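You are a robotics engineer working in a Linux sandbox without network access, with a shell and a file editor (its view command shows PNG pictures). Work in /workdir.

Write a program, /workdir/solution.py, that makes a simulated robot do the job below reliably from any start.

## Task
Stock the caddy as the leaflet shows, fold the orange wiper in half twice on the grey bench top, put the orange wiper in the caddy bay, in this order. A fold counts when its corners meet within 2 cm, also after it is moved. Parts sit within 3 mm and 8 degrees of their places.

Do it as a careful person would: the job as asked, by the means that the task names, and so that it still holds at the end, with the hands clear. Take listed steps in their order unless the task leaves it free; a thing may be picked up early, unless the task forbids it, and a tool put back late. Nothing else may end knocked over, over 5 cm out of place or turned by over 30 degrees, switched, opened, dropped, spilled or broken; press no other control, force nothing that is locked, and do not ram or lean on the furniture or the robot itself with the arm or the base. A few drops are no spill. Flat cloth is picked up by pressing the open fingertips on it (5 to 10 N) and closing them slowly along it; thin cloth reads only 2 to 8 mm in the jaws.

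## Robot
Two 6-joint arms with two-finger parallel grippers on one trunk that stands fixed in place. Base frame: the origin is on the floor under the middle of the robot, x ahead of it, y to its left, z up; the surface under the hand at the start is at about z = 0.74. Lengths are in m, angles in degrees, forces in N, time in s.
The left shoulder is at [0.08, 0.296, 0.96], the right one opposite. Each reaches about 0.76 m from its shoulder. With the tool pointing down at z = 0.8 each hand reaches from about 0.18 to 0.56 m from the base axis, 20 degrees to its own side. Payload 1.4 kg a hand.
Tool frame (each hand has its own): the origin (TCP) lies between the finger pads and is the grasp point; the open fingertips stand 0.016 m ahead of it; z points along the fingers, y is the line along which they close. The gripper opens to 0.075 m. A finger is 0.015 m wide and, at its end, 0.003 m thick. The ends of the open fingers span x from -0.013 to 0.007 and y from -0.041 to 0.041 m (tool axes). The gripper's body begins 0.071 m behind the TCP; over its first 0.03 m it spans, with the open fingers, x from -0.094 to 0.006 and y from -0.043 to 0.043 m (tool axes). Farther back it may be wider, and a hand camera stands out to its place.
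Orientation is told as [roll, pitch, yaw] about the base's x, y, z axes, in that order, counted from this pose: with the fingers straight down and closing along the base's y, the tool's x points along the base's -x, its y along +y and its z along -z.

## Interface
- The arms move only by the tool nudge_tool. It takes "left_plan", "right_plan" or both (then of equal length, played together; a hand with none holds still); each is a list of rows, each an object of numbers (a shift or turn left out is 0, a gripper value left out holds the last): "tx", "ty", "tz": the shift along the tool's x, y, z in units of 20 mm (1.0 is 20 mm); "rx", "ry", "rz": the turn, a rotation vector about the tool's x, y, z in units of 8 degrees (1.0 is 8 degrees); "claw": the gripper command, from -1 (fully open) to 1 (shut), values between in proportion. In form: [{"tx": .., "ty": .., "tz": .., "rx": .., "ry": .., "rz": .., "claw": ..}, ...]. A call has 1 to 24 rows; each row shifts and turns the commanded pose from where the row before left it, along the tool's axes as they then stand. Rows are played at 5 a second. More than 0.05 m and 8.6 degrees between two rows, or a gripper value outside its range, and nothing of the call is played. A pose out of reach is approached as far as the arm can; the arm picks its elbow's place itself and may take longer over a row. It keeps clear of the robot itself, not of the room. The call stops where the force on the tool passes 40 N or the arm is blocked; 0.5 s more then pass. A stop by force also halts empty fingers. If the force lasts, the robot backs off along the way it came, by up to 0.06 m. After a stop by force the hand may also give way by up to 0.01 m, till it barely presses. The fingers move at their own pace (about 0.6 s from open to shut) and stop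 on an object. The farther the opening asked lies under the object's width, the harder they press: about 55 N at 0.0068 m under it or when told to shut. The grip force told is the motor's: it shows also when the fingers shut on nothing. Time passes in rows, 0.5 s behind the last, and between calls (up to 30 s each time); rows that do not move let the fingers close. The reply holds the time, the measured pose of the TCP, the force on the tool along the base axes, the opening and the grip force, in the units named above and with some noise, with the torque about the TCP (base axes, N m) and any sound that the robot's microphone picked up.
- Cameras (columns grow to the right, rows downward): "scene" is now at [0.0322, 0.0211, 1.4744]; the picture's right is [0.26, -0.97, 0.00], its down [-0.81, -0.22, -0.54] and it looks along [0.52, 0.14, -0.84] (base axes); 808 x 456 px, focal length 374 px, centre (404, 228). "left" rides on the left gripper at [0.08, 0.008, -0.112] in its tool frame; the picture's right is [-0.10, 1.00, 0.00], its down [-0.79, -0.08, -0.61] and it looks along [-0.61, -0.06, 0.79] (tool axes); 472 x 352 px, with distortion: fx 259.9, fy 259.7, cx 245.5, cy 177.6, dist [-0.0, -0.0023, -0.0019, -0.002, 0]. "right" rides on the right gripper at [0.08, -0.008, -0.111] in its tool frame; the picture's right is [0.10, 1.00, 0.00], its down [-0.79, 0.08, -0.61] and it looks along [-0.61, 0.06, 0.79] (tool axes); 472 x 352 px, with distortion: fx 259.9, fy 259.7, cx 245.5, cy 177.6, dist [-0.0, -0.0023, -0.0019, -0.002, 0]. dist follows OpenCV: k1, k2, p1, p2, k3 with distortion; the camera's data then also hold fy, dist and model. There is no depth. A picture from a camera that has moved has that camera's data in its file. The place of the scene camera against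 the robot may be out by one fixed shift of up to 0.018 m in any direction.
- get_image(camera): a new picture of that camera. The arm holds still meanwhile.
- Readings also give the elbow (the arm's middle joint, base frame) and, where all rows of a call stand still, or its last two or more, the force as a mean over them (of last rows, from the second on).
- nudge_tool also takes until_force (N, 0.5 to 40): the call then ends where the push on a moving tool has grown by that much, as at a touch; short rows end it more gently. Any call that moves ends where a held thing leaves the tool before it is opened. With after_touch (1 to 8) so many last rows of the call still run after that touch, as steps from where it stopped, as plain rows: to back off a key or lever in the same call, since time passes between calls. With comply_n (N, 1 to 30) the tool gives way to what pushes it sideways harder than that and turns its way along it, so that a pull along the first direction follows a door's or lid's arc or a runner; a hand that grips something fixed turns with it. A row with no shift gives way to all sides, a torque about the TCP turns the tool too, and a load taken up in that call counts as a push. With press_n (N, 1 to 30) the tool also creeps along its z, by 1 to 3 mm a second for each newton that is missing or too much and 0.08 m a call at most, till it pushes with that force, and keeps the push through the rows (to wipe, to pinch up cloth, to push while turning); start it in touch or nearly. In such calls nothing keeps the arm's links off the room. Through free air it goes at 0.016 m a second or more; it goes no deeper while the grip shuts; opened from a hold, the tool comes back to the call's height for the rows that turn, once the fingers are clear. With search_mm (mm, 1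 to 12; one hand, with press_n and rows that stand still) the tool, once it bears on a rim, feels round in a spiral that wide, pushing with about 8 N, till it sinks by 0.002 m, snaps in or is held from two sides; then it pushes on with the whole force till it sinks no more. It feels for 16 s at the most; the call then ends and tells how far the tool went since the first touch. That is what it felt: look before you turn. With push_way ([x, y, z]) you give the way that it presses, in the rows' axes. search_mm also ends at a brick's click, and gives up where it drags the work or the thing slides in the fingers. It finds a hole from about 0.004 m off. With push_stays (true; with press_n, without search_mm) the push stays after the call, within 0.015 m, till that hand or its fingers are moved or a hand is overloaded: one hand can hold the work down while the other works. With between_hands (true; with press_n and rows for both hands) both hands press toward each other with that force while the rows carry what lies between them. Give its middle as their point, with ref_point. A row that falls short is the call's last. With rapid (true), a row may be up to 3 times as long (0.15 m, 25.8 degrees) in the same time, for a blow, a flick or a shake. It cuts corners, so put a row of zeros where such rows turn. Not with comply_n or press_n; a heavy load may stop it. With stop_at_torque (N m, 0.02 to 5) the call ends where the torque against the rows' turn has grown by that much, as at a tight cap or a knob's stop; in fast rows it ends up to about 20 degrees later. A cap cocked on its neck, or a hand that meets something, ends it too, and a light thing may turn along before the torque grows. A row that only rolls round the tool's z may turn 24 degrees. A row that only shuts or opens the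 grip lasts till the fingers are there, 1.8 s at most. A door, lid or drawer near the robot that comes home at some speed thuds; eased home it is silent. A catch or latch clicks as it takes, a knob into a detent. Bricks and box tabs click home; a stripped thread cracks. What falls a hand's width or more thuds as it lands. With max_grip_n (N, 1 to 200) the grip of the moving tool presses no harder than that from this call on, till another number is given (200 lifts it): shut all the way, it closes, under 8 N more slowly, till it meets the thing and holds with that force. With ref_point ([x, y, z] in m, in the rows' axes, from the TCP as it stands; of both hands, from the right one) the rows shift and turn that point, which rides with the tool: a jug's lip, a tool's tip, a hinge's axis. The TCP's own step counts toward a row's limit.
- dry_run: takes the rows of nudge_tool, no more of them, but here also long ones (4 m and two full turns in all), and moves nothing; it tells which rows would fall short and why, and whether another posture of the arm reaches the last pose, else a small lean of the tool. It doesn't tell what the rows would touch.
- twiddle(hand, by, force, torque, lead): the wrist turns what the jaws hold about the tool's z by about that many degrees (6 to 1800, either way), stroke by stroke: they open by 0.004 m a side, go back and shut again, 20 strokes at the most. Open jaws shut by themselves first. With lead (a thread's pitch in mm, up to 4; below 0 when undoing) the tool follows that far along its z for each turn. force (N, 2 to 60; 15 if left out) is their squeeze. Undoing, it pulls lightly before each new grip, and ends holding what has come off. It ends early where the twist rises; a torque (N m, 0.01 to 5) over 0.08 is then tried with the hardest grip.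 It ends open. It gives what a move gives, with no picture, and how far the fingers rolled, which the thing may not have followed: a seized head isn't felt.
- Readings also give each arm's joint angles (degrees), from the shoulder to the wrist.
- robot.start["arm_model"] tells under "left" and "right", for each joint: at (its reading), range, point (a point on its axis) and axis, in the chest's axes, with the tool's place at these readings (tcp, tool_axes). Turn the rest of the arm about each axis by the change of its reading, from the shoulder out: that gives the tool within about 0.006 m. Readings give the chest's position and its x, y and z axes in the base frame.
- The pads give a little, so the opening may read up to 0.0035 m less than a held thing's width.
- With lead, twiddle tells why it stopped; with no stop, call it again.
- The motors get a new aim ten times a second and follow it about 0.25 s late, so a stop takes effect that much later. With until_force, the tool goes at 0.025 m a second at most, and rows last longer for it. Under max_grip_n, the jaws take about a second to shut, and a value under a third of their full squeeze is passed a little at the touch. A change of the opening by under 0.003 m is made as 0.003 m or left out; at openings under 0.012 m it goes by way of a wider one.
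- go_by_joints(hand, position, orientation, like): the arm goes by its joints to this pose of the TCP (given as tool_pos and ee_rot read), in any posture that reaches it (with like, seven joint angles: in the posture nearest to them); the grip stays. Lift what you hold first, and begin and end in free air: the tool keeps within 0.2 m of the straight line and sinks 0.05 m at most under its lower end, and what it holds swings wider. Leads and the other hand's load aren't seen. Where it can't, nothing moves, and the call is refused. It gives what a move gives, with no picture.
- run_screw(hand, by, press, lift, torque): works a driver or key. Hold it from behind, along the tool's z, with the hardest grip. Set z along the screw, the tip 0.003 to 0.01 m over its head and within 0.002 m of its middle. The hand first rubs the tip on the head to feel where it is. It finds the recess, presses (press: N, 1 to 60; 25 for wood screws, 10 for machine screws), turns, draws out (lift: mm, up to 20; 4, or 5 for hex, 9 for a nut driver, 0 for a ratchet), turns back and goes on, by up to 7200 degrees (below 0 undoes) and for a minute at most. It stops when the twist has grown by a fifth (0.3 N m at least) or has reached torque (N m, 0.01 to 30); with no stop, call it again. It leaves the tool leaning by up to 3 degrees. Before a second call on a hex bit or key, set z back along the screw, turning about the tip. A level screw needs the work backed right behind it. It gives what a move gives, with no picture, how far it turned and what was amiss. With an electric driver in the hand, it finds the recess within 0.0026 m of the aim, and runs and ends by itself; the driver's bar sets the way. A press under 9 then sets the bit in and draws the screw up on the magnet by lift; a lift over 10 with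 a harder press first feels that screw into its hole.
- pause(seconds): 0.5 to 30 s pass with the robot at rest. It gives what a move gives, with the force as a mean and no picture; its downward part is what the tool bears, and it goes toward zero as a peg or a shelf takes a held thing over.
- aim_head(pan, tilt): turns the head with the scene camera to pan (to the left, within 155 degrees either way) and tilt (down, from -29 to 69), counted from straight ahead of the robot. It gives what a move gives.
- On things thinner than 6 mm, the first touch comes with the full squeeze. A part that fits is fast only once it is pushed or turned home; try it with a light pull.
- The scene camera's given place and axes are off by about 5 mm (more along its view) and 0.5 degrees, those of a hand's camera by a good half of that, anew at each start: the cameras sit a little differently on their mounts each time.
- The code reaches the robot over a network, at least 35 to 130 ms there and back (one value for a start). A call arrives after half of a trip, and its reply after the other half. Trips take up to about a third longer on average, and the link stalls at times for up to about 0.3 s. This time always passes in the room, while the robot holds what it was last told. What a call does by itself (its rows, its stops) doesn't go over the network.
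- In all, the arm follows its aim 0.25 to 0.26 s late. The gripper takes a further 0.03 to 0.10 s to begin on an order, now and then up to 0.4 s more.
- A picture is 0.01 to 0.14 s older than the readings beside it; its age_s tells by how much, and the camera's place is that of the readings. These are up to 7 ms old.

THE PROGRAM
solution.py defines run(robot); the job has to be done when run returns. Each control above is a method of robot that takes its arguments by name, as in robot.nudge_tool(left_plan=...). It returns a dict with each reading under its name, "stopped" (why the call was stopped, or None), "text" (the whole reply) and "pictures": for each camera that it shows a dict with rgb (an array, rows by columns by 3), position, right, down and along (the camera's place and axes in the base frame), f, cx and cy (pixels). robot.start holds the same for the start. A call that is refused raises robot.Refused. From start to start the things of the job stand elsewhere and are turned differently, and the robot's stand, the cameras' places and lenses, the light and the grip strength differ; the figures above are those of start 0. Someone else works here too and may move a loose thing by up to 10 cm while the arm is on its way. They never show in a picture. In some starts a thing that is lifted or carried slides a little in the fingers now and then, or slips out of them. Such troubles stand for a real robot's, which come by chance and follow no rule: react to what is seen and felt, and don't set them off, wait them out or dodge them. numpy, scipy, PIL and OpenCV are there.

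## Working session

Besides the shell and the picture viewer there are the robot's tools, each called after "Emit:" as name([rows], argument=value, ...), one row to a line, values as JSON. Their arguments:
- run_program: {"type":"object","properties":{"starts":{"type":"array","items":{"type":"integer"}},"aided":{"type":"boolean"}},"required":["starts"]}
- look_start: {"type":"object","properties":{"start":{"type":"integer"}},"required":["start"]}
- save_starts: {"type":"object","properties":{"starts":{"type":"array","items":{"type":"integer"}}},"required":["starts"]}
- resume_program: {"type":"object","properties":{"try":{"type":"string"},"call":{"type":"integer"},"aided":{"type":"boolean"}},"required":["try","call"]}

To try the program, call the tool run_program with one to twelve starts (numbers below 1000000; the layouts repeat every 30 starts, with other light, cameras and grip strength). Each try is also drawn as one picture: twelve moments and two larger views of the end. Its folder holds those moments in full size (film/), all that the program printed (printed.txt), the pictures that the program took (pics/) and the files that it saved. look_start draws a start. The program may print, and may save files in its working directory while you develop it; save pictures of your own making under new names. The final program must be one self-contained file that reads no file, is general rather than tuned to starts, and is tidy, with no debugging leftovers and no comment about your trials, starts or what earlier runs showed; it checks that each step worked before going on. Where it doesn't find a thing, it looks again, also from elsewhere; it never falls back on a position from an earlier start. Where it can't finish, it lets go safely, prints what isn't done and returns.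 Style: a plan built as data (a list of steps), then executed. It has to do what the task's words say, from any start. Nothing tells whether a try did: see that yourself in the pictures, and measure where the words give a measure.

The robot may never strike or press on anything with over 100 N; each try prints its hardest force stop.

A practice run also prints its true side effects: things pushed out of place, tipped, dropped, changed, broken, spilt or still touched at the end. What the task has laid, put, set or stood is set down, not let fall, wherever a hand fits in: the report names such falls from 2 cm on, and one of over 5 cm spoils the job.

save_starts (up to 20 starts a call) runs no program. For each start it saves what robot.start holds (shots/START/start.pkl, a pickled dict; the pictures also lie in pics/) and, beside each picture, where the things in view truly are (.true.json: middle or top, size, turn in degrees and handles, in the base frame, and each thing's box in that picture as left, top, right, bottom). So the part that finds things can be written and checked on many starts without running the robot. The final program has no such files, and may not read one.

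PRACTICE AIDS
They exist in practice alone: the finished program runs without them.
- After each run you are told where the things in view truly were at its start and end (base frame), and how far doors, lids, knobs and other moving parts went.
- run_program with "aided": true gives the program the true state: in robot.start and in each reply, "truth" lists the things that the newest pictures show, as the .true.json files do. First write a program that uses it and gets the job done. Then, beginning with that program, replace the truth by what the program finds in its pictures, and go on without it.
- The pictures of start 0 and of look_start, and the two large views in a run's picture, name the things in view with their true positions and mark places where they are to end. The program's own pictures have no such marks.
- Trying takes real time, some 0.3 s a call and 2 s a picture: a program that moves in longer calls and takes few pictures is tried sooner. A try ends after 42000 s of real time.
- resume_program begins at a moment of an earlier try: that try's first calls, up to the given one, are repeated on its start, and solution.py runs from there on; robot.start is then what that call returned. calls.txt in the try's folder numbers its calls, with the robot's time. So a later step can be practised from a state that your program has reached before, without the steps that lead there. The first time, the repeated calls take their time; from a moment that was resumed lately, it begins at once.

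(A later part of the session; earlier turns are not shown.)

```bash
cd /workdir/dev; python3 - <<'E'
def sub(f,a,b,n=1):
    s=open(f).read(); assert a in s,(f,a); open(f,'w').write(s.replace(a,b) if n==0 else s.replace(a,b,n))
def cut(f,a,b,new):
    s=open(f).read(); i=s.index(a); j=s.index(b,i) if b else len(s); open(f,'w').write(s[:i]+new+s[j:])
# ---- arm
sub('src/10_arm.py','''    def swing(self, goals''','''    def seek(self, hand):
        """Press down and feel round until what a hand holds has sunk into a hole."""
        arm = self.arms[hand]
        reply = self.take(self.robot.nudge_tool(**{f"{hand}_plan": [{}] * 2}, push_way=(-arm.read[2, :3]).tolist(), **SEEK))
        dbg_move(self, hand, reply, SEEK)  #dbg
        arm.rebase(np.zeros(6))

    def swing(self, goals''')
sub('src/10_arm.py','FULL_OPENING = 0.075\n','FULL_OPENING = 0.075\nSEEK = dict(press_n=6, search_mm=7)\n')
# ---- paints: anything paler than white or darker than black will do as well
sub('src/35_parts.py','''            self.maps[paint] = np.clip(1 - (1 - share) ** 2 - 8 * stray''','''            short = np.maximum(1 - share, 0) if paint in ("white", "black") else 1 - share
            self.maps[paint] = np.clip(1 - short**2 - 8 * stray''')
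cut('src/45_survey.py','CLOSE_BY, GOOD_MATCH','\n\n\n','''CLOSE_BY, GOOD_MATCH = 0.40, 0.42
# The merit of a sighting that will do for a part that is known to be there, and for one that may be.
LIKELY, CERTAIN = 0.62, 0.85''')
cut('src/45_survey.py','def sight_part(','def in_sight','''def shows(view, room, part):
    """Whether enough of a part's place is in a hand's picture to tell if the part is there."""
    return np.linalg.norm(part.foot - view.eye) < CLOSE_BY and hidden_for(view, room, part)(part_outline(part, view)[0]).mean() < 0.45


def sight_part(view, room, part, within, least):
    """A resting part as a hand's picture shows it near its place; None if its merit is under the least."""
    hidden, upright = hidden_for(view, room, part), part.tilt < 45
    shifts = Chart((-within,) * 2, (within,) * 2, 0.001 if upright else 0.002).points(0).reshape(-1, 3)
    axes = [UP] if upright else level(heading_of(part.axis) + np.arange(-20, 21, 5))
    rough, score = best_match(paints_of(view), part, shifts, axes, hidden, part.kind.length / 3)
    height = BAY_Z if part.seated else room.floor(rough.middle) + (0 if upright else part.kind.radius)
    slack = np.radians(3 if part.seated or not upright else 0.3)

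    def prior(each):
        return np.r_[(each.foot[2] - height) / 0.0008, (each.axis[:2] if upright else each.axis[2:]) / slack,
                     (each.middle - part.middle)[:2] / (within / 2.5)]

    seen, share = max((fit_part(view, start, hidden, prior) for start in (part, rough)), key=lambda fit: fit[1] - 0.01 * np.sum(prior(fit[0]) ** 2))
    dbg_part('sight', view, room, seen, score, share)  #dbg
    return replace(seen, sure=True) if score > 0.05 and share + 0.3 * score > least else None


''')
cut('src/45_survey.py','def look_at(',None,'''def look_at(rig, room, targets, eyes):
    """A slanting picture from close by of the first target and of as many others as may be, from a new place; or None."""
    def merit(pose):
        eye = carry(pose, CAMERA_PLACE)
        return (in_sight(pose, targets).sum() - gap(rig.arms[PART_HAND].pose, pose)[1] / 40 - 25 * max(unit(eye - targets[0])[2] - 0.82, 0)
                - 5 * sum(np.linalg.norm(eye - earlier) < 0.07 for earlier in eyes))

    pose = max(viewpoints(room, PART_HAND, targets[0]), default=None, key=merit)
    if pose is not None:
        travel(rig, room, {PART_HAND: pose}, height=BENCH_Z + 0.16, rest=1)
        eyes.append(carry(pose, CAMERA_PLACE))
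        return rig.look(PART_HAND)


def missing_kinds(room):
    return [kind for kind in KINDS if kind not in room.parts and not (room.held and room.held.kind == kind)]


def inspect_parts(rig, room):
    """Look from close by at the parts that are not sure, and forget those that do not show."""
    eyes, failures = [], []
    while unsure := sorted((part for part in room.parts.values() if not part.sure), key=lambda part: part.foot[0]):
        view = look_at(rig, room, np.array([part.middle for part in unsure]), eyes)
        for part in unsure if view else ():
            if shows(view, room, part) and (seen := sight_part(view, room, part, 0.016, CERTAIN)):
                room.parts[part.kind] = seen
        if not room.parts[unsure[0].kind].sure:
            failures.append(unsure[0].kind)
            if failures.count(unsure[0].kind) == 3:
                del room.parts[unsure[0].kind]


def search_bench(rig, room):
    """Go over the bench with the hand's camera as long as parts are missing."""
    unseen = Chart((room.front + 0.04, -0.15), (room.caddy[0, 3] + 0.3, room.wall - 0.06), 0.07).points(BENCH_Z).reshape(-1, 3)
    unseen = unseen[np.argsort(np.linalg.norm(unseen - room.last_hold, axis=1))]
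    while missing_kinds(room) and len(unseen):
        view, unseen = look_at(rig, room, unseen, []), unseen[1:]
        if view:
            unseen = unseen[~in_sight(view.tool, unseen)]
            for kind, part in find_parts(view, room, missing_kinds(room)).items():
                if shows(view, room, part) and (seen := sight_part(view, room, part, 0.004, CERTAIN - 0.07)):
                    room.parts[kind] = replace(seen, sure=False)
            inspect_parts(rig, room)


def survey_room(rig, room):
    """Look over the whole bench anew and find every part; those that sit in the caddy go with it."""
    park(rig, room)
    view = rig.look("scene")
    seen = find_room(view, rig.arms)
    room.leaflet = seen.leaflet
    if (np.array(gap(room.caddy, seen.caddy)) > (0.006, 1.5)).any():
        room.shift_caddy(seen.caddy)
    shifts = Chart((-0.008,) * 2, (0.008,) * 2, 0.002).points(0).reshape(-1, 3)
    for part in room.parts.values():
        part.sure = part.seated or best_match(paints_of(view), part, shifts, [part.axis], hidden_for(view, room, part))[1] > GOOD_MATCH
    inspect_parts(rig, room)
    room.parts |= find_parts(view, room, missing_kinds(room))
    inspect_parts(rig, room)
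    search_bench(rig, room)
''')
sub('src/40_room.py','    held: Part = None\n','    held: Part = None\n    last_hold: np.ndarray = field(default_factory=lambda: at_height(arm_root(PART_HAND) + 0.15 * level(0), BENCH_Z))\n')
# ---- stocking
f='src/50_stocking.py'
cut(f,'def ways_to(','def costs_to','''def strain(arm, points, axes):
    """A cost that grows toward the ends of an arm's reach and has no bound beyond them."""
    spare, angle = arm.leeway(points, axes)
    costs = sum(weight * np.maximum(1 - left / wanted, 0) ** 2 for weight, left, wanted in ((8, spare, 0.04), (20, spare, 0.015), (20, angle, 10)))
    return np.where((spare > 0.003) & (angle > 1), costs, np.inf)


def ways_to(room, place, grips, play):
    """For each grip the cheapest way to a place, with the jaws open by a play."""
    kind, arm = place.kind, room.arms[PART_HAND]
    across = level(np.arange(0, 360, 6)) @ place.frame()[:3, :3].T
    poses = place.frame(across) @ np.linalg.inv([held.frame(TOOL_Y) for held in grips])[:, None]
    points, axes = poses[..., :3, 3], poses[..., :3, :3]
    sunk = room.floor(place.middle) - (points + tip_in(axes))[..., 2] + 0.04 * np.abs(axes[..., 2, 1])
    grip, spin = np.nonzero((axes[..., 2, 2] < -0.15) & (sunk < (0.012 if room.held else 0.0005)) & (strain(arm, points, axes) < np.inf))
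    sunk = np.maximum(sunk[grip, spin], 0)
    points, axes, widths = points[grip, spin] + sunk[:, None] * UP, axes[grip, spin], np.array([width_held(held) for held in grips])[grip]
    near = replace(room, parts={each: part for each, part in room.parts.items() if each != kind and np.linalg.norm(part.foot - place.foot) < 0.25})
    load = place.foot + np.linspace(kind.radius, kind.length - 0.006, 4)[:, None] * place.axis

    def cost_at(shifts, loaded=True):
        gaps = np.zeros(len(points))
        for width in np.unique(widths.round(4)):
            some = widths.round(4) == width
            middles, radii = arm_balls(PART_HAND, (points + shifts)[some], axes[some], width + play)
            gaps[some] = near.clearance((middles, radii + 0.004 * (radii > 0.0075)))
        if loaded:
            gaps = np.minimum(gaps, near.distance(load + (shifts + 0 * points)[:, None]).min(1) - kind.radius)
        return crowding(gaps, 0.007) + 1000 * np.maximum(-gaps, 0) + strain(arm, points + shifts, axes)

    back, ways = backing(axes), [Way(held) for held in grips]
    rising = [np.maximum(cost_at((2 * OVER * UP + back) / 3), cost_at((OVER * UP + 2 * back) / 3)), 2 + np.maximum(cost_at(0.06 * UP), cost_at(0.09 * UP))]
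    costs = ((solve_arm(PART_HAND, points, axes)[0][:, 5] / 70) ** 4 + 2000 * sunk + np.maximum(cost_at(0, False), cost_at(OVER * UP))
             + 0.5 * np.maximum(cost_at(back), np.min(rising, 0)))
    for k, (cost, steep) in enumerate(zip(costs, np.argmin(rising, 0))):
        if cost < min(ways[grip[k]].cost, 140):
            ways[grip[k]] = Way(grips[grip[k]], across[spin[k]], (OVER, 0.09)[steep], sunk[k], cost)
    return ways


''')
sub(f,'''    The hand comes straight down from a height, and to that height from above and behind.
''','''    The hand comes straight down from a height, and to that height from above and behind.
    It stops short where the fingers would meet the floor.
''')
sub(f,'    height: float = OVER\n','    height: float = OVER\n    short: float = 0.0\n')
sub(f,'(TOOL_Y)), rise * UP)','(TOOL_Y)), (self.short + rise) * UP)')
cut(f,'def sight_held(','def go(','''def sight_held(view, held, knocked=False):
    """How the held part lies in the tool's frame, by the hand's picture.

    It may have slid downward in the jaws and, if it was knocked, turned between them.
    """
    hidden, maps, part = cover(view), paints_of(view), held.moved(view.tool)
    across, pivot = view.tool[:3, 1], (PAD_POINTS[0] - held.foot) @ held.axis
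    shifts = np.outer(np.arange(-0.012, 0.025, 0.002), -UP)
    axes = Rotation.from_rotvec(np.outer(np.arange(-32, 33, 4) if knocked else [0], across), degrees=True).apply(part.axis)
    fits = []
    for start in (part, best_match(maps, part, shifts, axes, hidden, pivot)[0]):
        def prior(each):
            shift = each.foot - start.foot + pivot * (each.axis - start.axis)
            return np.r_[shift / [0.0012, 0.0012, 0.005], shift @ across / 0.001, (each.axis - start.axis) / (0.05 if knocked else 0.015)]

        fitted, share = fit_part(view, start, hidden, prior)
        fits.append((share + match_part(maps, part.kind, fitted.foot[None], fitted.axis, hidden)[0] + 0.05 * (start is part), share, fitted))
    _, share, fitted = max(fits, key=lambda fit: fit[0])
    dbg_part('held', view, None, fitted, fits[0][0], fits[1][0], share, 1e3 * fitted.apart(part))  #dbg
    return fitted.moved(np.linalg.inv(view.tool)) if share > 0.5 else held


def sight_seat(view, room, search=0):
    """The held part's socket by the rings that the hand's picture shows; the room follows a caddy that has moved."""
    kind, hidden = room.held.kind, cover(view, [room.held.moved(view.tool), *room.parts.values()])
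    sighting = sight_deck(view, room.caddy, 0, hidden) or search and sight_deck(view, room.caddy, search, hidden)
    dbg('deck', view.n, sighting and (sighting.marks, np.round(1e3 * (carry(sighting.caddy, kind.socket) - carry(room.caddy, kind.socket)), 1)))  #dbg
    if not sighting or sighting.marks < 60:
        if search and (~hidden(carry(room.caddy, ring_samples(32)[0]))).mean() > 0.6:
            raise Trouble("the caddy is not where it was")
        return kind.seat(room.caddy)
    seat = kind.seat(sighting.caddy)
    if seat.apart(kind.seat(room.caddy)) > 0.005:
        room.shift_caddy(caddy_pose(*sighting.caddy[:2, 3], heading_of(sighting.caddy[:3, 0])))
    return seat


''')
cut(f,'def pick_up(','def stock(','''def resight(rig, room, part, within):
    """A part as the hand's camera shows it now, if it shows its place."""
    view = rig.look(PART_HAND)
    seen = sight_part(view, room, part, within, LIKELY) if shows(view, room, part) else part
    if seen is None:
        del room.parts[part.kind]
        raise Trouble(f"the {part.kind.name} is not where it should be")
    return seen


def pick_up(rig, room, part, way):
    """Come down on a part, sighted on the way, take it and lift it clear."""
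    arm, kind, width = rig.arms[PART_HAND], part.kind, width_held(way.held)
    travel(rig, room, {PART_HAND: way.clear_of(part)}, BENCH_Z + 0.14, jaws={PART_HAND: width + TAKING_GAP}, rest=1)
    part = resight(rig, room, part, 0.008)
    go(rig, way.pose(part, way.height), way.pose(part, OVER), step=0.025, rest=1)
    part = resight(rig, room, part, 0.005)
    go(rig, way.pose(part, OVER - 0.008), way.pose(part), step=0.012)
    rig.settle({PART_HAND: way.pose(part)}, within=0.003, tries=1)
    held, room.last_hold = part.moved(np.linalg.inv(arm.pose)), part.foot
    set_jaws(rig, SHUT, max_grip_n=PART_GRIP)
    dbg('grip', kind.name, round(width, 4), arm.opening, np.round(1e3 * (held.foot - way.held.foot), 1))  #dbg
    del room.parts[kind]
    if not -0.0045 < arm.opening - width < 0.002:
        set_jaws(rig, width + TAKING_GAP)
        raise Trouble(f"the fingers missed the {kind.name}")
    room.held = Part(kind, held.foot * [1, 0, 1], unit(held.axis * [1, 0, 1]))
    go(rig, way.pose(part, OVER), way.pose(part, way.height), way.clear_of(part), step=0.03)


def way_with_held(room, place):
    way = ways_to(room, place, [room.held], LEAVING_GAP if place.seated else TAKING_GAP)[0]
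    if way.across is None:
        raise Trouble(f"the {place.kind.name} cannot be put down as it is held")
    return way


def sink(rig, room, way, seat):
    """Lower the held part from over its socket into it; tells whether it got to the bottom."""
    def rise():
        return room.held.moved(rig.arms[PART_HAND].pose).foot[2] - seat.foot[2]

    go(rig, way.pose(seat, OVER - 0.004), way.pose(seat, DECK_Z - BAY_Z + 0.003), step=0.004)
    dbg_sink('over', rig, room, seat)  #dbg
    if VARIANT == 0:
        go(rig, way.pose(seat, DECK_Z - BAY_Z + 0.001), way.pose(seat, 0.01), step=0.004)
        dbg_sink('in', rig, room, seat)  #dbg
    if rise() > 0.015:
        rig.seek(PART_HAND)
        dbg_sink('sought', rig, room, seat)  #dbg
    if 0.002 < rise() < 0.015:
        go(rig, way.pose(seat, -0.002), step=0.006)
        dbg_sink('down', rig, room, seat)  #dbg
    return rise() < 0.007


def put_down(rig, room, place):
    """Lower the held part to a place, sighting it and its socket on the way; let go and see that it is there."""
    kind = place.kind
    travel(rig, room, {PART_HAND: way_with_held(room, place).clear_of(place)}, BENCH_Z + 0.14, rest=1)
    view = rig.look(PART_HAND)
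    room.held, room.last_hold = sight_held(view, room.held), place.foot
    place = sight_seat(view, room, search=30) if place.seated else place
    way = way_with_held(room, place)
    go(rig, way.pose(place, way.height), way.pose(place, OVER), step=0.025, rest=1)
    for attempt in range(3):
        view = rig.look(PART_HAND)
        way.held = room.held = sight_held(view, room.held, knocked=attempt > 0)
        if not place.seated:
            go(rig, way.pose(place, -0.001), step=0.008)
            break
        place = sight_seat(view, room)
        if sink(rig, room, way, place):
            break
        go(rig, way.pose(place, OVER + 0.01), way.pose(place, OVER), step=0.01, rest=1)
    else:
        raise Trouble(f"the {kind.name} does not go into its socket")
    set_jaws(rig, width_held(room.held) + (LEAVING_GAP if place.seated else TAKING_GAP))
    room.held, room.parts[kind] = None, replace(place, sure=True)
    go(rig, *(way.pose(place, rise) for rise in (0.01, 0.02, OVER, way.height)), way.clear_of(place), step=0.03, rest=1)
    seen = resight(rig, room, room.parts[kind], 0.003 if place.seated else 0.012)
    if not place.seated:
        room.parts[kind] = seen


''')
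sub(f,'    survey_room(rig, room)\n    inspect_parts(rig, room)\n','    survey_room(rig, room)\n')
sub(f,'PART_GRIP = 20.0\n','PART_GRIP = 20.0\nVARIANT = 0\n')
open('dbg.py','a').write('''
def dbg_sink(tag,rig,room,seat):
    a=rig.arms['left']; p=room.held.moved(a.pose); t=true_of(room,seat.kind); fw=unit(np.cross(UP,a.pose[:3,1]))*-1; R=np.array([fw,np.cross(UP,fw),UP])
    dbg(tag,seat.kind.name[:6],'est',np.round(1e3*R@(p.foot-seat.foot),1),*(() if t is None else ('true',np.round(1e3*R@(t[0]-seat.kind.seat(_D.caddy).middle),1),'tilt',t[1])),'F',np.round(R@a.force,1),'lean',round(np.degrees(np.arccos(-a.pose[2,2]))))
''')
E
python3 build.py dev; cat mock.py; cat q8.py; cat q9.py; cat rooms.py; grep -n "def park" -A14 src/62_handling.py; grep -n "def let_go" -A16 src/*.py
```

```text
from lib import *
import lib
class MockRig(Rig):
    def __init__(s):
        s.arms={h:Arm(h) for h in SIDE}; s.log=[]
        for h,a in s.arms.items(): a.force=np.zeros(3); a.opening=0.003; s.put(h,park_pose(h))
    def put(s,h,g): a=s.arms[h]; a.angles=a.aim=joints_at(h,g); a.read=pose_at(h,a.aim)
    def play(s,ways,*a,**k):
        for goals in zip(*ways.values()):
            for h,g in zip(ways,goals): s.put(h,g)
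            s.log.append({h:a.read for h,a in s.arms.items()})
    def look(s,c): pass
def desc(p):
    z=p[:3,2]; return f"tip{np.round(tip_of(p),2)} hd{heading_of(-p[:3,0]):.0f} tilt{np.degrees(np.arccos(-z[2])):.0f}>{heading_of(z):.0f}"
def report(rig,room,every=3):
    worst=[9,9,9]
    for i,l in enumerate(rig.log):
        b={h:balls_at(h,p,0.01) for h,p in l.items()}; sp=[solve_arm(h,p[:3,3],p[:3,:3])[1] for h,p in l.items()]; cl=[room.clearance(b[h]) for h in l]; g=balls_apart(*b.values()); worst=np.minimum(worst,[min(sp),min(cl),g])
        if (every and (i%every==0 or i==len(rig.log)-1)) or (i%2==0 and (min(sp)<0.005 or min(cl)<0.004 or g<0.014)): print(i,'|'.join(desc(p)+f" sp{s:.3f} cl{c:.3f}" for p,s,c in zip(l.values(),sp,cl)),f"gap{g:.3f}")
    print('rows',len(rig.log),'worst spare,clear,gap',worst); rig.log=[]
lib.W=lambda *a:None
class FakeOutline:
    def __init__(s,x0,x1,y0,y1):
        P=np.array([[x0,y0,WIPER_Z],[x1,y0,WIPER_Z],[x1,y1,WIPER_Z],[x0,y1,WIPER_Z]]); s.points=P; s.middle=P.mean(0)
        s.corners=[Corner(P[i],unit(np.array([P[(i+1)%4]-P[i],P[i-1]-P[i]])),np.array([.3,.3]),0) for i in range(4)]
    farthest=Outline.farthest
class Echo:
    def __init__(s,v): pass
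    def corner_near(s,p): return Corner(p,None,None,0)
def quiet(keep=('chosen',)):
    lib.dbg=lambda *a:print(*a) if a[0] in keep or (a[0]=='track' and a[-1]>100) else None
from rooms import *
import sys,time
L=[]; lib.dbg=lambda *a:L.append(a)
def desc(w,p):
    z=w.pose(p)[:3,2]; return f"{np.degrees(np.arccos(-z[2])):.0f}"
for n in map(int,sys.argv[1:]) if sys.argv[1:] else range(30):
    t=truth(n); room=room_of(n); room.parts={k:Part(k,at_height(t[k.name]['centre'],BENCH_Z)) for k in KINDS if k.name in t}; out=[]; t0=time.time()
    for k in list(room.parts):
        for leg in range(3):
            w,place,cost=plan_leg(room,k)
            if w is None or np.isinf(cost): out.append(k.name[:4]+':FAIL'); room.parts[k]=k.seat(room.caddy); break
            out.append(f"{'' if place.seated else '>'}{desc(w,room.parts[k])}/{w.cost:.0f}/{cost:.0f}"); room.parts[k]=place
            if place.seated: break
    print(n,' '.join(out),round(time.time()-t0))
from mock import *
from rooms import *
import time
quiet(('direct','detour'))
lib.sight_part=lambda v,r,p,w=0:replace(p,sure=True); lib.sight_held=lambda v,h:h; lib.sight_seat=lambda v,r,search=0:r.held.kind.seat(r.caddy)
for n in (6,25,24):
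    t=truth(n); room=room_of(n); room.parts={k:Part(k,at_height(t[k.name]['centre'],BENCH_Z)) for k in KINDS if k.name in t}
    rig=MockRig(); t0=time.time()
    def sj(rig,o,**k): rig.arms['left'].opening=o or W0
    lib.set_jaws=sj; pu=getattr(lib,'_pu',lib.pick_up); lib._pu=pu
    def pk(rig,room,part,way):
        global W0; W0=width_held(way.held); pu(rig,room,part,way)
    lib.pick_up=pk; quiet(())
    class V: eye=property(lambda s:carry(rig.arms['left'].pose,CAMERA_PLACE))
    rig.look=lambda c:V()
    inspect_parts(rig,room); print('inspect rows',len(rig.log),round(time.time()-t0,1))
    for k in list(room.parts):
        try: stock(k,rig,room)
        except Trouble as e: print(k.name,e); room.held=None
    print(n,len(rig.log),'rows',round(time.time()-t0,1),'s cpu')
from lib import *
import lib,json,glob
def truth(n):
    t={}
    for f in glob.glob(f'../shots/{n}/pics/000_*.true.json'): t.update({x['name']:x for x in json.load(open(f))['things']})
    return t
CX={25:(.348,.055),22:(.398,.055),**dict.fromkeys((1,19,26),(.398,.105)),**dict.fromkeys((2,9,14,15,16,28),(.448,.055)),**dict.fromkeys((4,11,12,13,21),(.448,.105)),0:(.448,.155),20:(.448,.155),5:(.448,.205),7:(.448,.205),**dict.fromkeys((10,17,23,24,27),(.498,.055)),**dict.fromkeys((3,8,18),(.498,.105)),6:(.498,.155),29:(.498,.155)}
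def room_of(n,stocked=True):
    t=truth(n); lib._D.truth={k:v for k,v in t.items() if k=='leaflet' or not stocked}
    if 'leaflet' not in t: lib._D.truth['leaflet']=dict(centre=[CX[n][0]+0.295,CX[n][1]-0.1],yaw=-90)
    return dev_room(pose_of([*CX[n],0]))
189:def park(rig, room, hands=SIDE):
190-    travel(rig, room, {hand: park_pose(hand) for hand in hands})
191-
192-
193-def let_go(rig, room, hands=SIDE):
194-    """Bring held cloth down well within the bench's edge, open the hands and take them out of the way."""
195-    holding = {hand: tip for hand, tip in tips(rig, hands).items() if rig.arms[hand].opening < THICKEST and tip[2] > WIPER_Z + 0.035}
196-    with suppress(Trouble):
197-        if holding:
198-            inward = max(room.front + 0.15 - min(tip[0] for tip in holding.values()), 0) * level(0)
199-            tracks = {hand: [tip + inward / 2, *line(tip + inward, at_height(tip + inward, WIPER_Z + 0.02), 4)] for hand, tip in holding.items()}
200-            lead_wiper(rig, room, tracks, {hand: rig.arms[hand].pose[:3, :3] for hand in holding})
201-    rig.shift(dict.fromkeys(hands, 0.003 * UP), jaws=dict.fromkeys(hands, PLEAT_OPENING), rest=2)
202-    park(rig, room, hands)
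src/62_handling.py:193:def let_go(rig, room, hands=SIDE):
src/62_handling.py-194-    """Bring held cloth down well within the bench's edge, open the hands and take them out of the way."""
src/62_handling.py-195-    holding = {hand: tip for hand, tip in tips(rig, hands).items() if rig.arms[hand].opening < THICKEST and tip[2] > WIPER_Z + 0.035}
src/62_handling.py-196-    with suppress(Trouble):
src/62_handling.py-197-        if holding:
src/62_handling.py-198-            inward = max(room.front + 0.15 - min(tip[0] for tip in holding.values()), 0) * level(0)
src/62_handling.py-199-            tracks = {hand: [tip + inward / 2, *line(tip + inward, at_height(tip + inward, WIPER_Z + 0.02), 4)] for hand, tip in holding.items()}
src/62_handling.py-200-            lead_wiper(rig, room, tracks, {hand: rig.arms[hand].pose[:3, :3] for hand in holding})
src/62_handling.py-201-    rig.shift(dict.fromkeys(hands, 0.003 * UP), jaws=dict.fromkeys(hands, PLEAT_OPENING), rest=2)
src/62_handling.py-202-    park(rig, room, hands)
```

```bash
cd /workdir/dev; python3 - <<'E'
s=open('rooms.py').read()
s=s.replace("    return dev_room(pose_of([*CX[n],0]))","""    room=dev_room(pose_of([*CX[n],0]))
    c=[c for c in lib._CAL.values() if c['start']==cal][0]
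    for h,a in room.arms.items(): a.errors=np.array(c['arms'][h][0])
    return room""").replace("def room_of(n,stocked=True):","def room_of(n,stocked=True,cal=25):")
open('rooms.py','w').write(s)
E
cat > r15.py <<'E'
from tu import *
import lib
lib.dbg_part=lambda *a:None
H=pickle.load(open('held136.pkl','rb')); rng=np.random.default_rng(0); t0=time.time()
for slide,kn in ((0,0),(.005,0),(.012,0),(0,10)):
    E=[]
    for h in H:
        v=V(h[0],h[1]); p=Part(KN[h[2]],h[3]); ac=v.tool[:3,1]; fw=unit(np.cross(ac,UP)); st=replace(p,foot=p.foot+rng.normal()*1.2e-3*fw+slide*UP)
        if kn: st=st.moved(pose_of(v.tool[:3,3])@small_motion(np.r_[0,0,0,ac*np.radians(kn)*rng.choice([-1,1])])@pose_of(-v.tool[:3,3]))
        q=sight_held(v,st.moved(np.linalg.inv(v.tool)),kn>0).moved(v.tool); d=q.foot-p.foot; E.append([d@fw,d@ac,d[2],q.tilt/1e3])
    E=1e3*np.array(E); print(slide,kn,np.round(E.mean(0),1),np.round(E.std(0),1),np.round(np.abs(E).max(0),1),round(time.time()-t0))
E
export OMP_NUM_THREADS=1 OPENBLAS_NUM_THREADS=1; python3 r15.py & python3 q8.py; wait
```

```text
0 0 [-0.4 -0.1  0.2  0.7] [1.2 0.7 0.9 0.4] [3.2 2.  3.2 1.9] 8
0.005 0 [-0.4 -0.1  1.1  0.6] [1.3 0.7 2.8 0.4] [ 3.6  2.  18.5  1.8] 16
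0.012 0 [-0.3 -0.1  1.5  0.5] [1.4 0.7 4.6 0.4] [ 3.8  2.  12.   1.9] 24
0 10 [-0.  -0.1 -0.3  4.6] [4.9 0.8 2.2 4.4] [18.   2.5 12.3 22.5] 33
0 25/0/0 50/1/17 35/1/3 30/0/2 25/0/0 10/0/4 15/0/7 15/0/5 25/0/0 7
1 15/0/0 20/0/0 poli:FAIL 30/0/1 20/0/0 0/0/1 15/1/8 10/0/3 20/0/0 9
2 oil :FAIL 50/0/23 40/0/33 40/0/5 45/0/2 20/0/0 25/0/7 20/0/11 25/0/7 30/0/1 7
3 35/0/1 50/0/9 45/2/15 40/0/18 50/0/2 30/0/1 30/0/9 55/0/13 30/0/8 35/0/1 8
4 35/0/1 35/0/26 40/0/25 40/0/3 40/0/2 20/0/0 15/0/6 15/0/9 20/0/6 25/0/0 7
5 25/0/0 40/0/5 45/0/7 30/0/2 65/0/5 20/0/0 10/0/3 30/0/12 15/0/4 20/0/0 7
6 30/0/1 spir:FAIL 45/0/37 35/0/17 45/0/2 25/0/0 55/0/8 55/0/13 25/0/7 30/0/1 7
7 25/0/0 40/0/5 45/0/7 30/0/2 45/0/2 20/0/0 15/0/5 20/1/10 15/0/4 20/0/0 8
8 45/0/1 55/0/8 50/0/10 60/12/33 50/0/2 25/0/0 40/1/10 25/0/11 30/0/8 35/0/1 10
9 25/0/1 40/2/33 40/1/34 40/0/5 50/0/2 25/0/0 25/0/7 20/0/11 25/0/7 30/0/1 6
10 40/0/1 60/0/12 55/1/15 45/0/19 25/0/0 55/0/8 30/0/12 55/0/8 40/0/1 9
11 25/0/0 40/0/27 40/0/25 40/0/3 40/0/2 20/0/0 15/0/6 55/0/13 20/0/6 25/0/0 6
12 25/0/0 spir:FAIL 45/1/29 40/0/3 40/0/2 20/0/0 15/0/5 15/0/9 20/0/6 25/0/0 8
13 30/0/1 35/0/26 45/1/29 40/0/3 35/0/2 20/0/0 15/0/5 15/0/9 20/0/6 25/0/0 7
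14 30/0/1 50/0/23 40/0/33 60/1/22 45/1/3 20/0/0 15/0/7 loup:FAIL 25/0/7 30/0/1 7
15 25/0/1 50/3/25 40/0/33 40/0/5 45/0/2 20/0/0 25/0/7 20/0/11 25/0/7 30/0/1 7
16 45/0/1 45/0/16 40/0/33 40/0/5 45/0/2 20/0/0 20/0/7 35/0/10 25/0/7 30/0/1 8
17 35/0/1 55/4/21 45/0/1 55/0/4 25/0/0 55/0/8 30/0/12 55/0/8 40/0/1 5
18 35/0/1 50/1/9 50/0/10 40/0/18 50/0/2 25/0/0 55/0/8 25/0/11 30/0/8 35/0/1 8
19 15/0/0 30/2/5 40/1/6 35/0/1 30/0/1 20/0/0 5/2/3 0/0/3 10/0/4 20/0/0 9
20 40/0/1 45/0/12 45/0/15 35/0/2 30/0/2 30/0/1 10/0/4 15/0/7 15/0/5 25/0/0 8
21 40/0/1 35/0/26 30/1/32 35/0/1 20/0/0 20/0/6 55/0/13 20/0/6 25/0/0 6
22 20/0/0 40/0/6 35/0/3 30/0/1 30/0/2 30/0/1 10/0/2 10/0/6 15/0/5 25/0/0 8
23 35/0/1 55/0/13 55/0/15 45/0/19 55/0/3 30/0/1 55/0/8 30/0/12 55/0/8 40/0/1 9
24 60/0/2 55/0/13 60/2/16 45/0/19 50/2/7 25/0/0 40/0/9 30/0/12 55/0/8 40/0/1 6
25 10/0/0 15/0/0 35/1/4 25/0/0 25/0/0 20/0/0 0/0/0 35/3/11 5/0/2 15/1/2 8
26 15/0/0 35/2/5 30/0/3 25/3/4 30/0/1 20/0/0 0/0/1 0/0/3 10/0/3 20/0/0 9
27 50/1/2 60/0/12 55/0/15 50/1/20 55/0/3 25/0/0 40/0/9 30/0/13 35/0/9 40/0/1 6
28 30/0/1 50/0/28 50/1/5 45/0/2 20/0/0 25/0/7 30/0/11 25/0/7 30/0/1 6
29 60/0/2 50/0/29 45/0/37 35/0/17 45/0/2 25/0/0 55/0/8 25/0/11 25/0/7 30/0/1 6
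```

```bash
cd /workdir/dev; ls; wc -l src/*.py; cat mix.py; cat loop.py; cat B.sh
```

```text
B.sh
FF.sh
L.sh
RR.sh
S.sh
SS.sh
V.sh
an1.py
an2.py
build.py
c1.py
c10.py
c11.py
c12.py
c12lib.py
c13.py
c14.py
c14lib.py
c15.py
c16.py
c17.py
c18.py
c19.py
c2.py
c20.py
c21.py
c22.py
c23.py
c24.py
c25.py
c26.py
c27.py
c28.py
c29.py
c3.py
c30.py
c31.py
c32.py
c33.py
c34.py
c35.py
c36.py
c37.py
c38.py
c39.py
c4.py
c40.py
c41.py
c42.py
c43.py
c43lib.py
c44.py
c45t.py
c46t.py
c47t.py
c48t.py
c49.py
c5.py
c50t.py
c51t.py
c52.py
c53.py
c54.py
c6.py
c7.py
c8.py
c8lib.py
c9.py
cal.pkl
calcache.pkl
cat136.pkl
chk.py
crop.py
cu.py
cur.py
cyc.py
dbg.py
e.py
e1.py
e2.py
e3.py
e4.py
e5.py
e6.py
empty.py
explore.py
f1.py
f2.py
f3.py
f4.py
f5.py
feat0.pkl
feat1.pkl
fit1.py
fit2.py
fit3.py
fit4.py
fit5.py
full.py
g1.py
g2.py
geo0.py
hand0.py
heaps.py
held136.pkl
hyp0.pkl
hyp1.pkl
k1.py
k2.py
k3.py
k4.py
k5.py
keepD.pkl
kin.py
lib.py
loop.py
mix.py
mm.py
mock.py
mont.py
mv.py
old_62.py
old_62b.py
old_62e.py
old_64e.py
old_64f.py
old_64g.py
old_66.py
old_66_folding.py
old_66b.py
old_66c.py
old_66d.py
old_66e.py
old_66f.py
old_66g.py
old_66h.py
old_66i.py
old_66j.py
old_66k.py
old_66l.py
old_66m.py
old_arm.py
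old_fold1.py
old_fold2.py
old_handling.py
old_wiper.py
old_wiper2.py
old_wiper3.py
p1.py
p1fit.py
parts0.py
parts1.py
q1.py
q2.py
q3.py
q4.py
q5.py
q6.py
q7.py
q8.py
q9.py
r1.py
r10.py
r11.py
r12.py
r13.py
r14.py
r15.py
r2.py
r3.py
r4.py
r5.py
r6.py
r7.py
r8.py
r9.py
rooms.py
sc.py
src
sv.py
t1.py
t2.py
t_f.py
t_far.py
t_h.py
t_l.py
t_r.py
t_s.py
t_u.py
t_vp.py
tips0.py
trk.py
tu.py
zz.py
   107 src/00_head.py
   318 src/10_arm.py
   105 src/20_view.py
   148 src/25_things.py
   286 src/30_deck.py
   167 src/35_parts.py
   194 src/40_room.py
   194 src/45_survey.py
   302 src/50_stocking.py
   123 src/60_wiper.py
   202 src/62_handling.py
   201 src/64_spreading.py
   231 src/66_folding.py
  2578 total
def parts_loop(rig,room,until,kinds=KINDS,fresh=True):
    if fresh: survey_room(rig,room); inspect_parts(rig,room)
    dbg('SURVEY',[k.name for k in KINDS if k not in room.parts or not room.parts[k].sure])
    for k in kinds:
        for attempt in range(4):
            if is_seated(k,room) or _D.time>until: break
            try:
                stock(k,rig,room); dbg('STOCKED',k.name,is_seated(k,room))
            except Trouble as e:
                dbg('TROUBLE',k.name,e)
                try: regain_parts(rig,room)
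                except Trouble as e: dbg('TROUBLE again',e)
    dbg('PARTS',sum(is_seated(k,room) for k in KINDS))
def layout_of(robot):
    return _CAL.get(start_sig(robot),{}).get('start')
def run(robot):
    global END_GAP
    n=layout_of(robot); rig,caddy=dev_setup(robot); parts,until=ARGS
    if n in parts or n is None:
        room=find_room(rig.look('scene'),rig.arms); room.caddy=caddy; parts_loop(rig,room,until)
    else:
        END_GAP=0.02 if n in (25,22,0,1) else 0.04
        cloth_loop(rig,dev_room(caddy,rig.arms),0,until)
STEPS=[('spread',spread_wiper,lies_flat),('fold1',fold_first,lies_halved),('fold2',fold_second,lies_quartered),('stow',stow_wiper,lies_in_bay)]
def cloth_loop(rig,room,index,until,steps=99,strict=False):
    o=survey(rig,'start')
    while _D.time<until and steps:
        name,do,check=STEPS[index]; steps-=1
        top=index
        try:
            do(rig,room,o); park(rig,room)
        except Trouble as e:
            dbg('TROUBLE',name,e); let_go(rig,room); top=max(index-1,0)
        o=survey(rig,name)
        if name in('fold1','turn'): SE('')
        holding=next((k for k in range(top,-1,-1) if STEPS[k][2](room,o)),-1)
        dbg('RESULT',room.goes[-1].replace(' ','') if name=='spread' else name,holding==index)
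        if strict and holding<index and name!='spread': return
        index=holding+1
        if index==len(STEPS): dbg('DONE'); return
#!/bin/bash
# B.sh template 'args' [start] [lib]
cd /workdir/dev; (cat ${4:-loop.py}; sed "s/ARGS/$2/" $1) > cur.py; python3 build.py cur.py ${3:-25}
```

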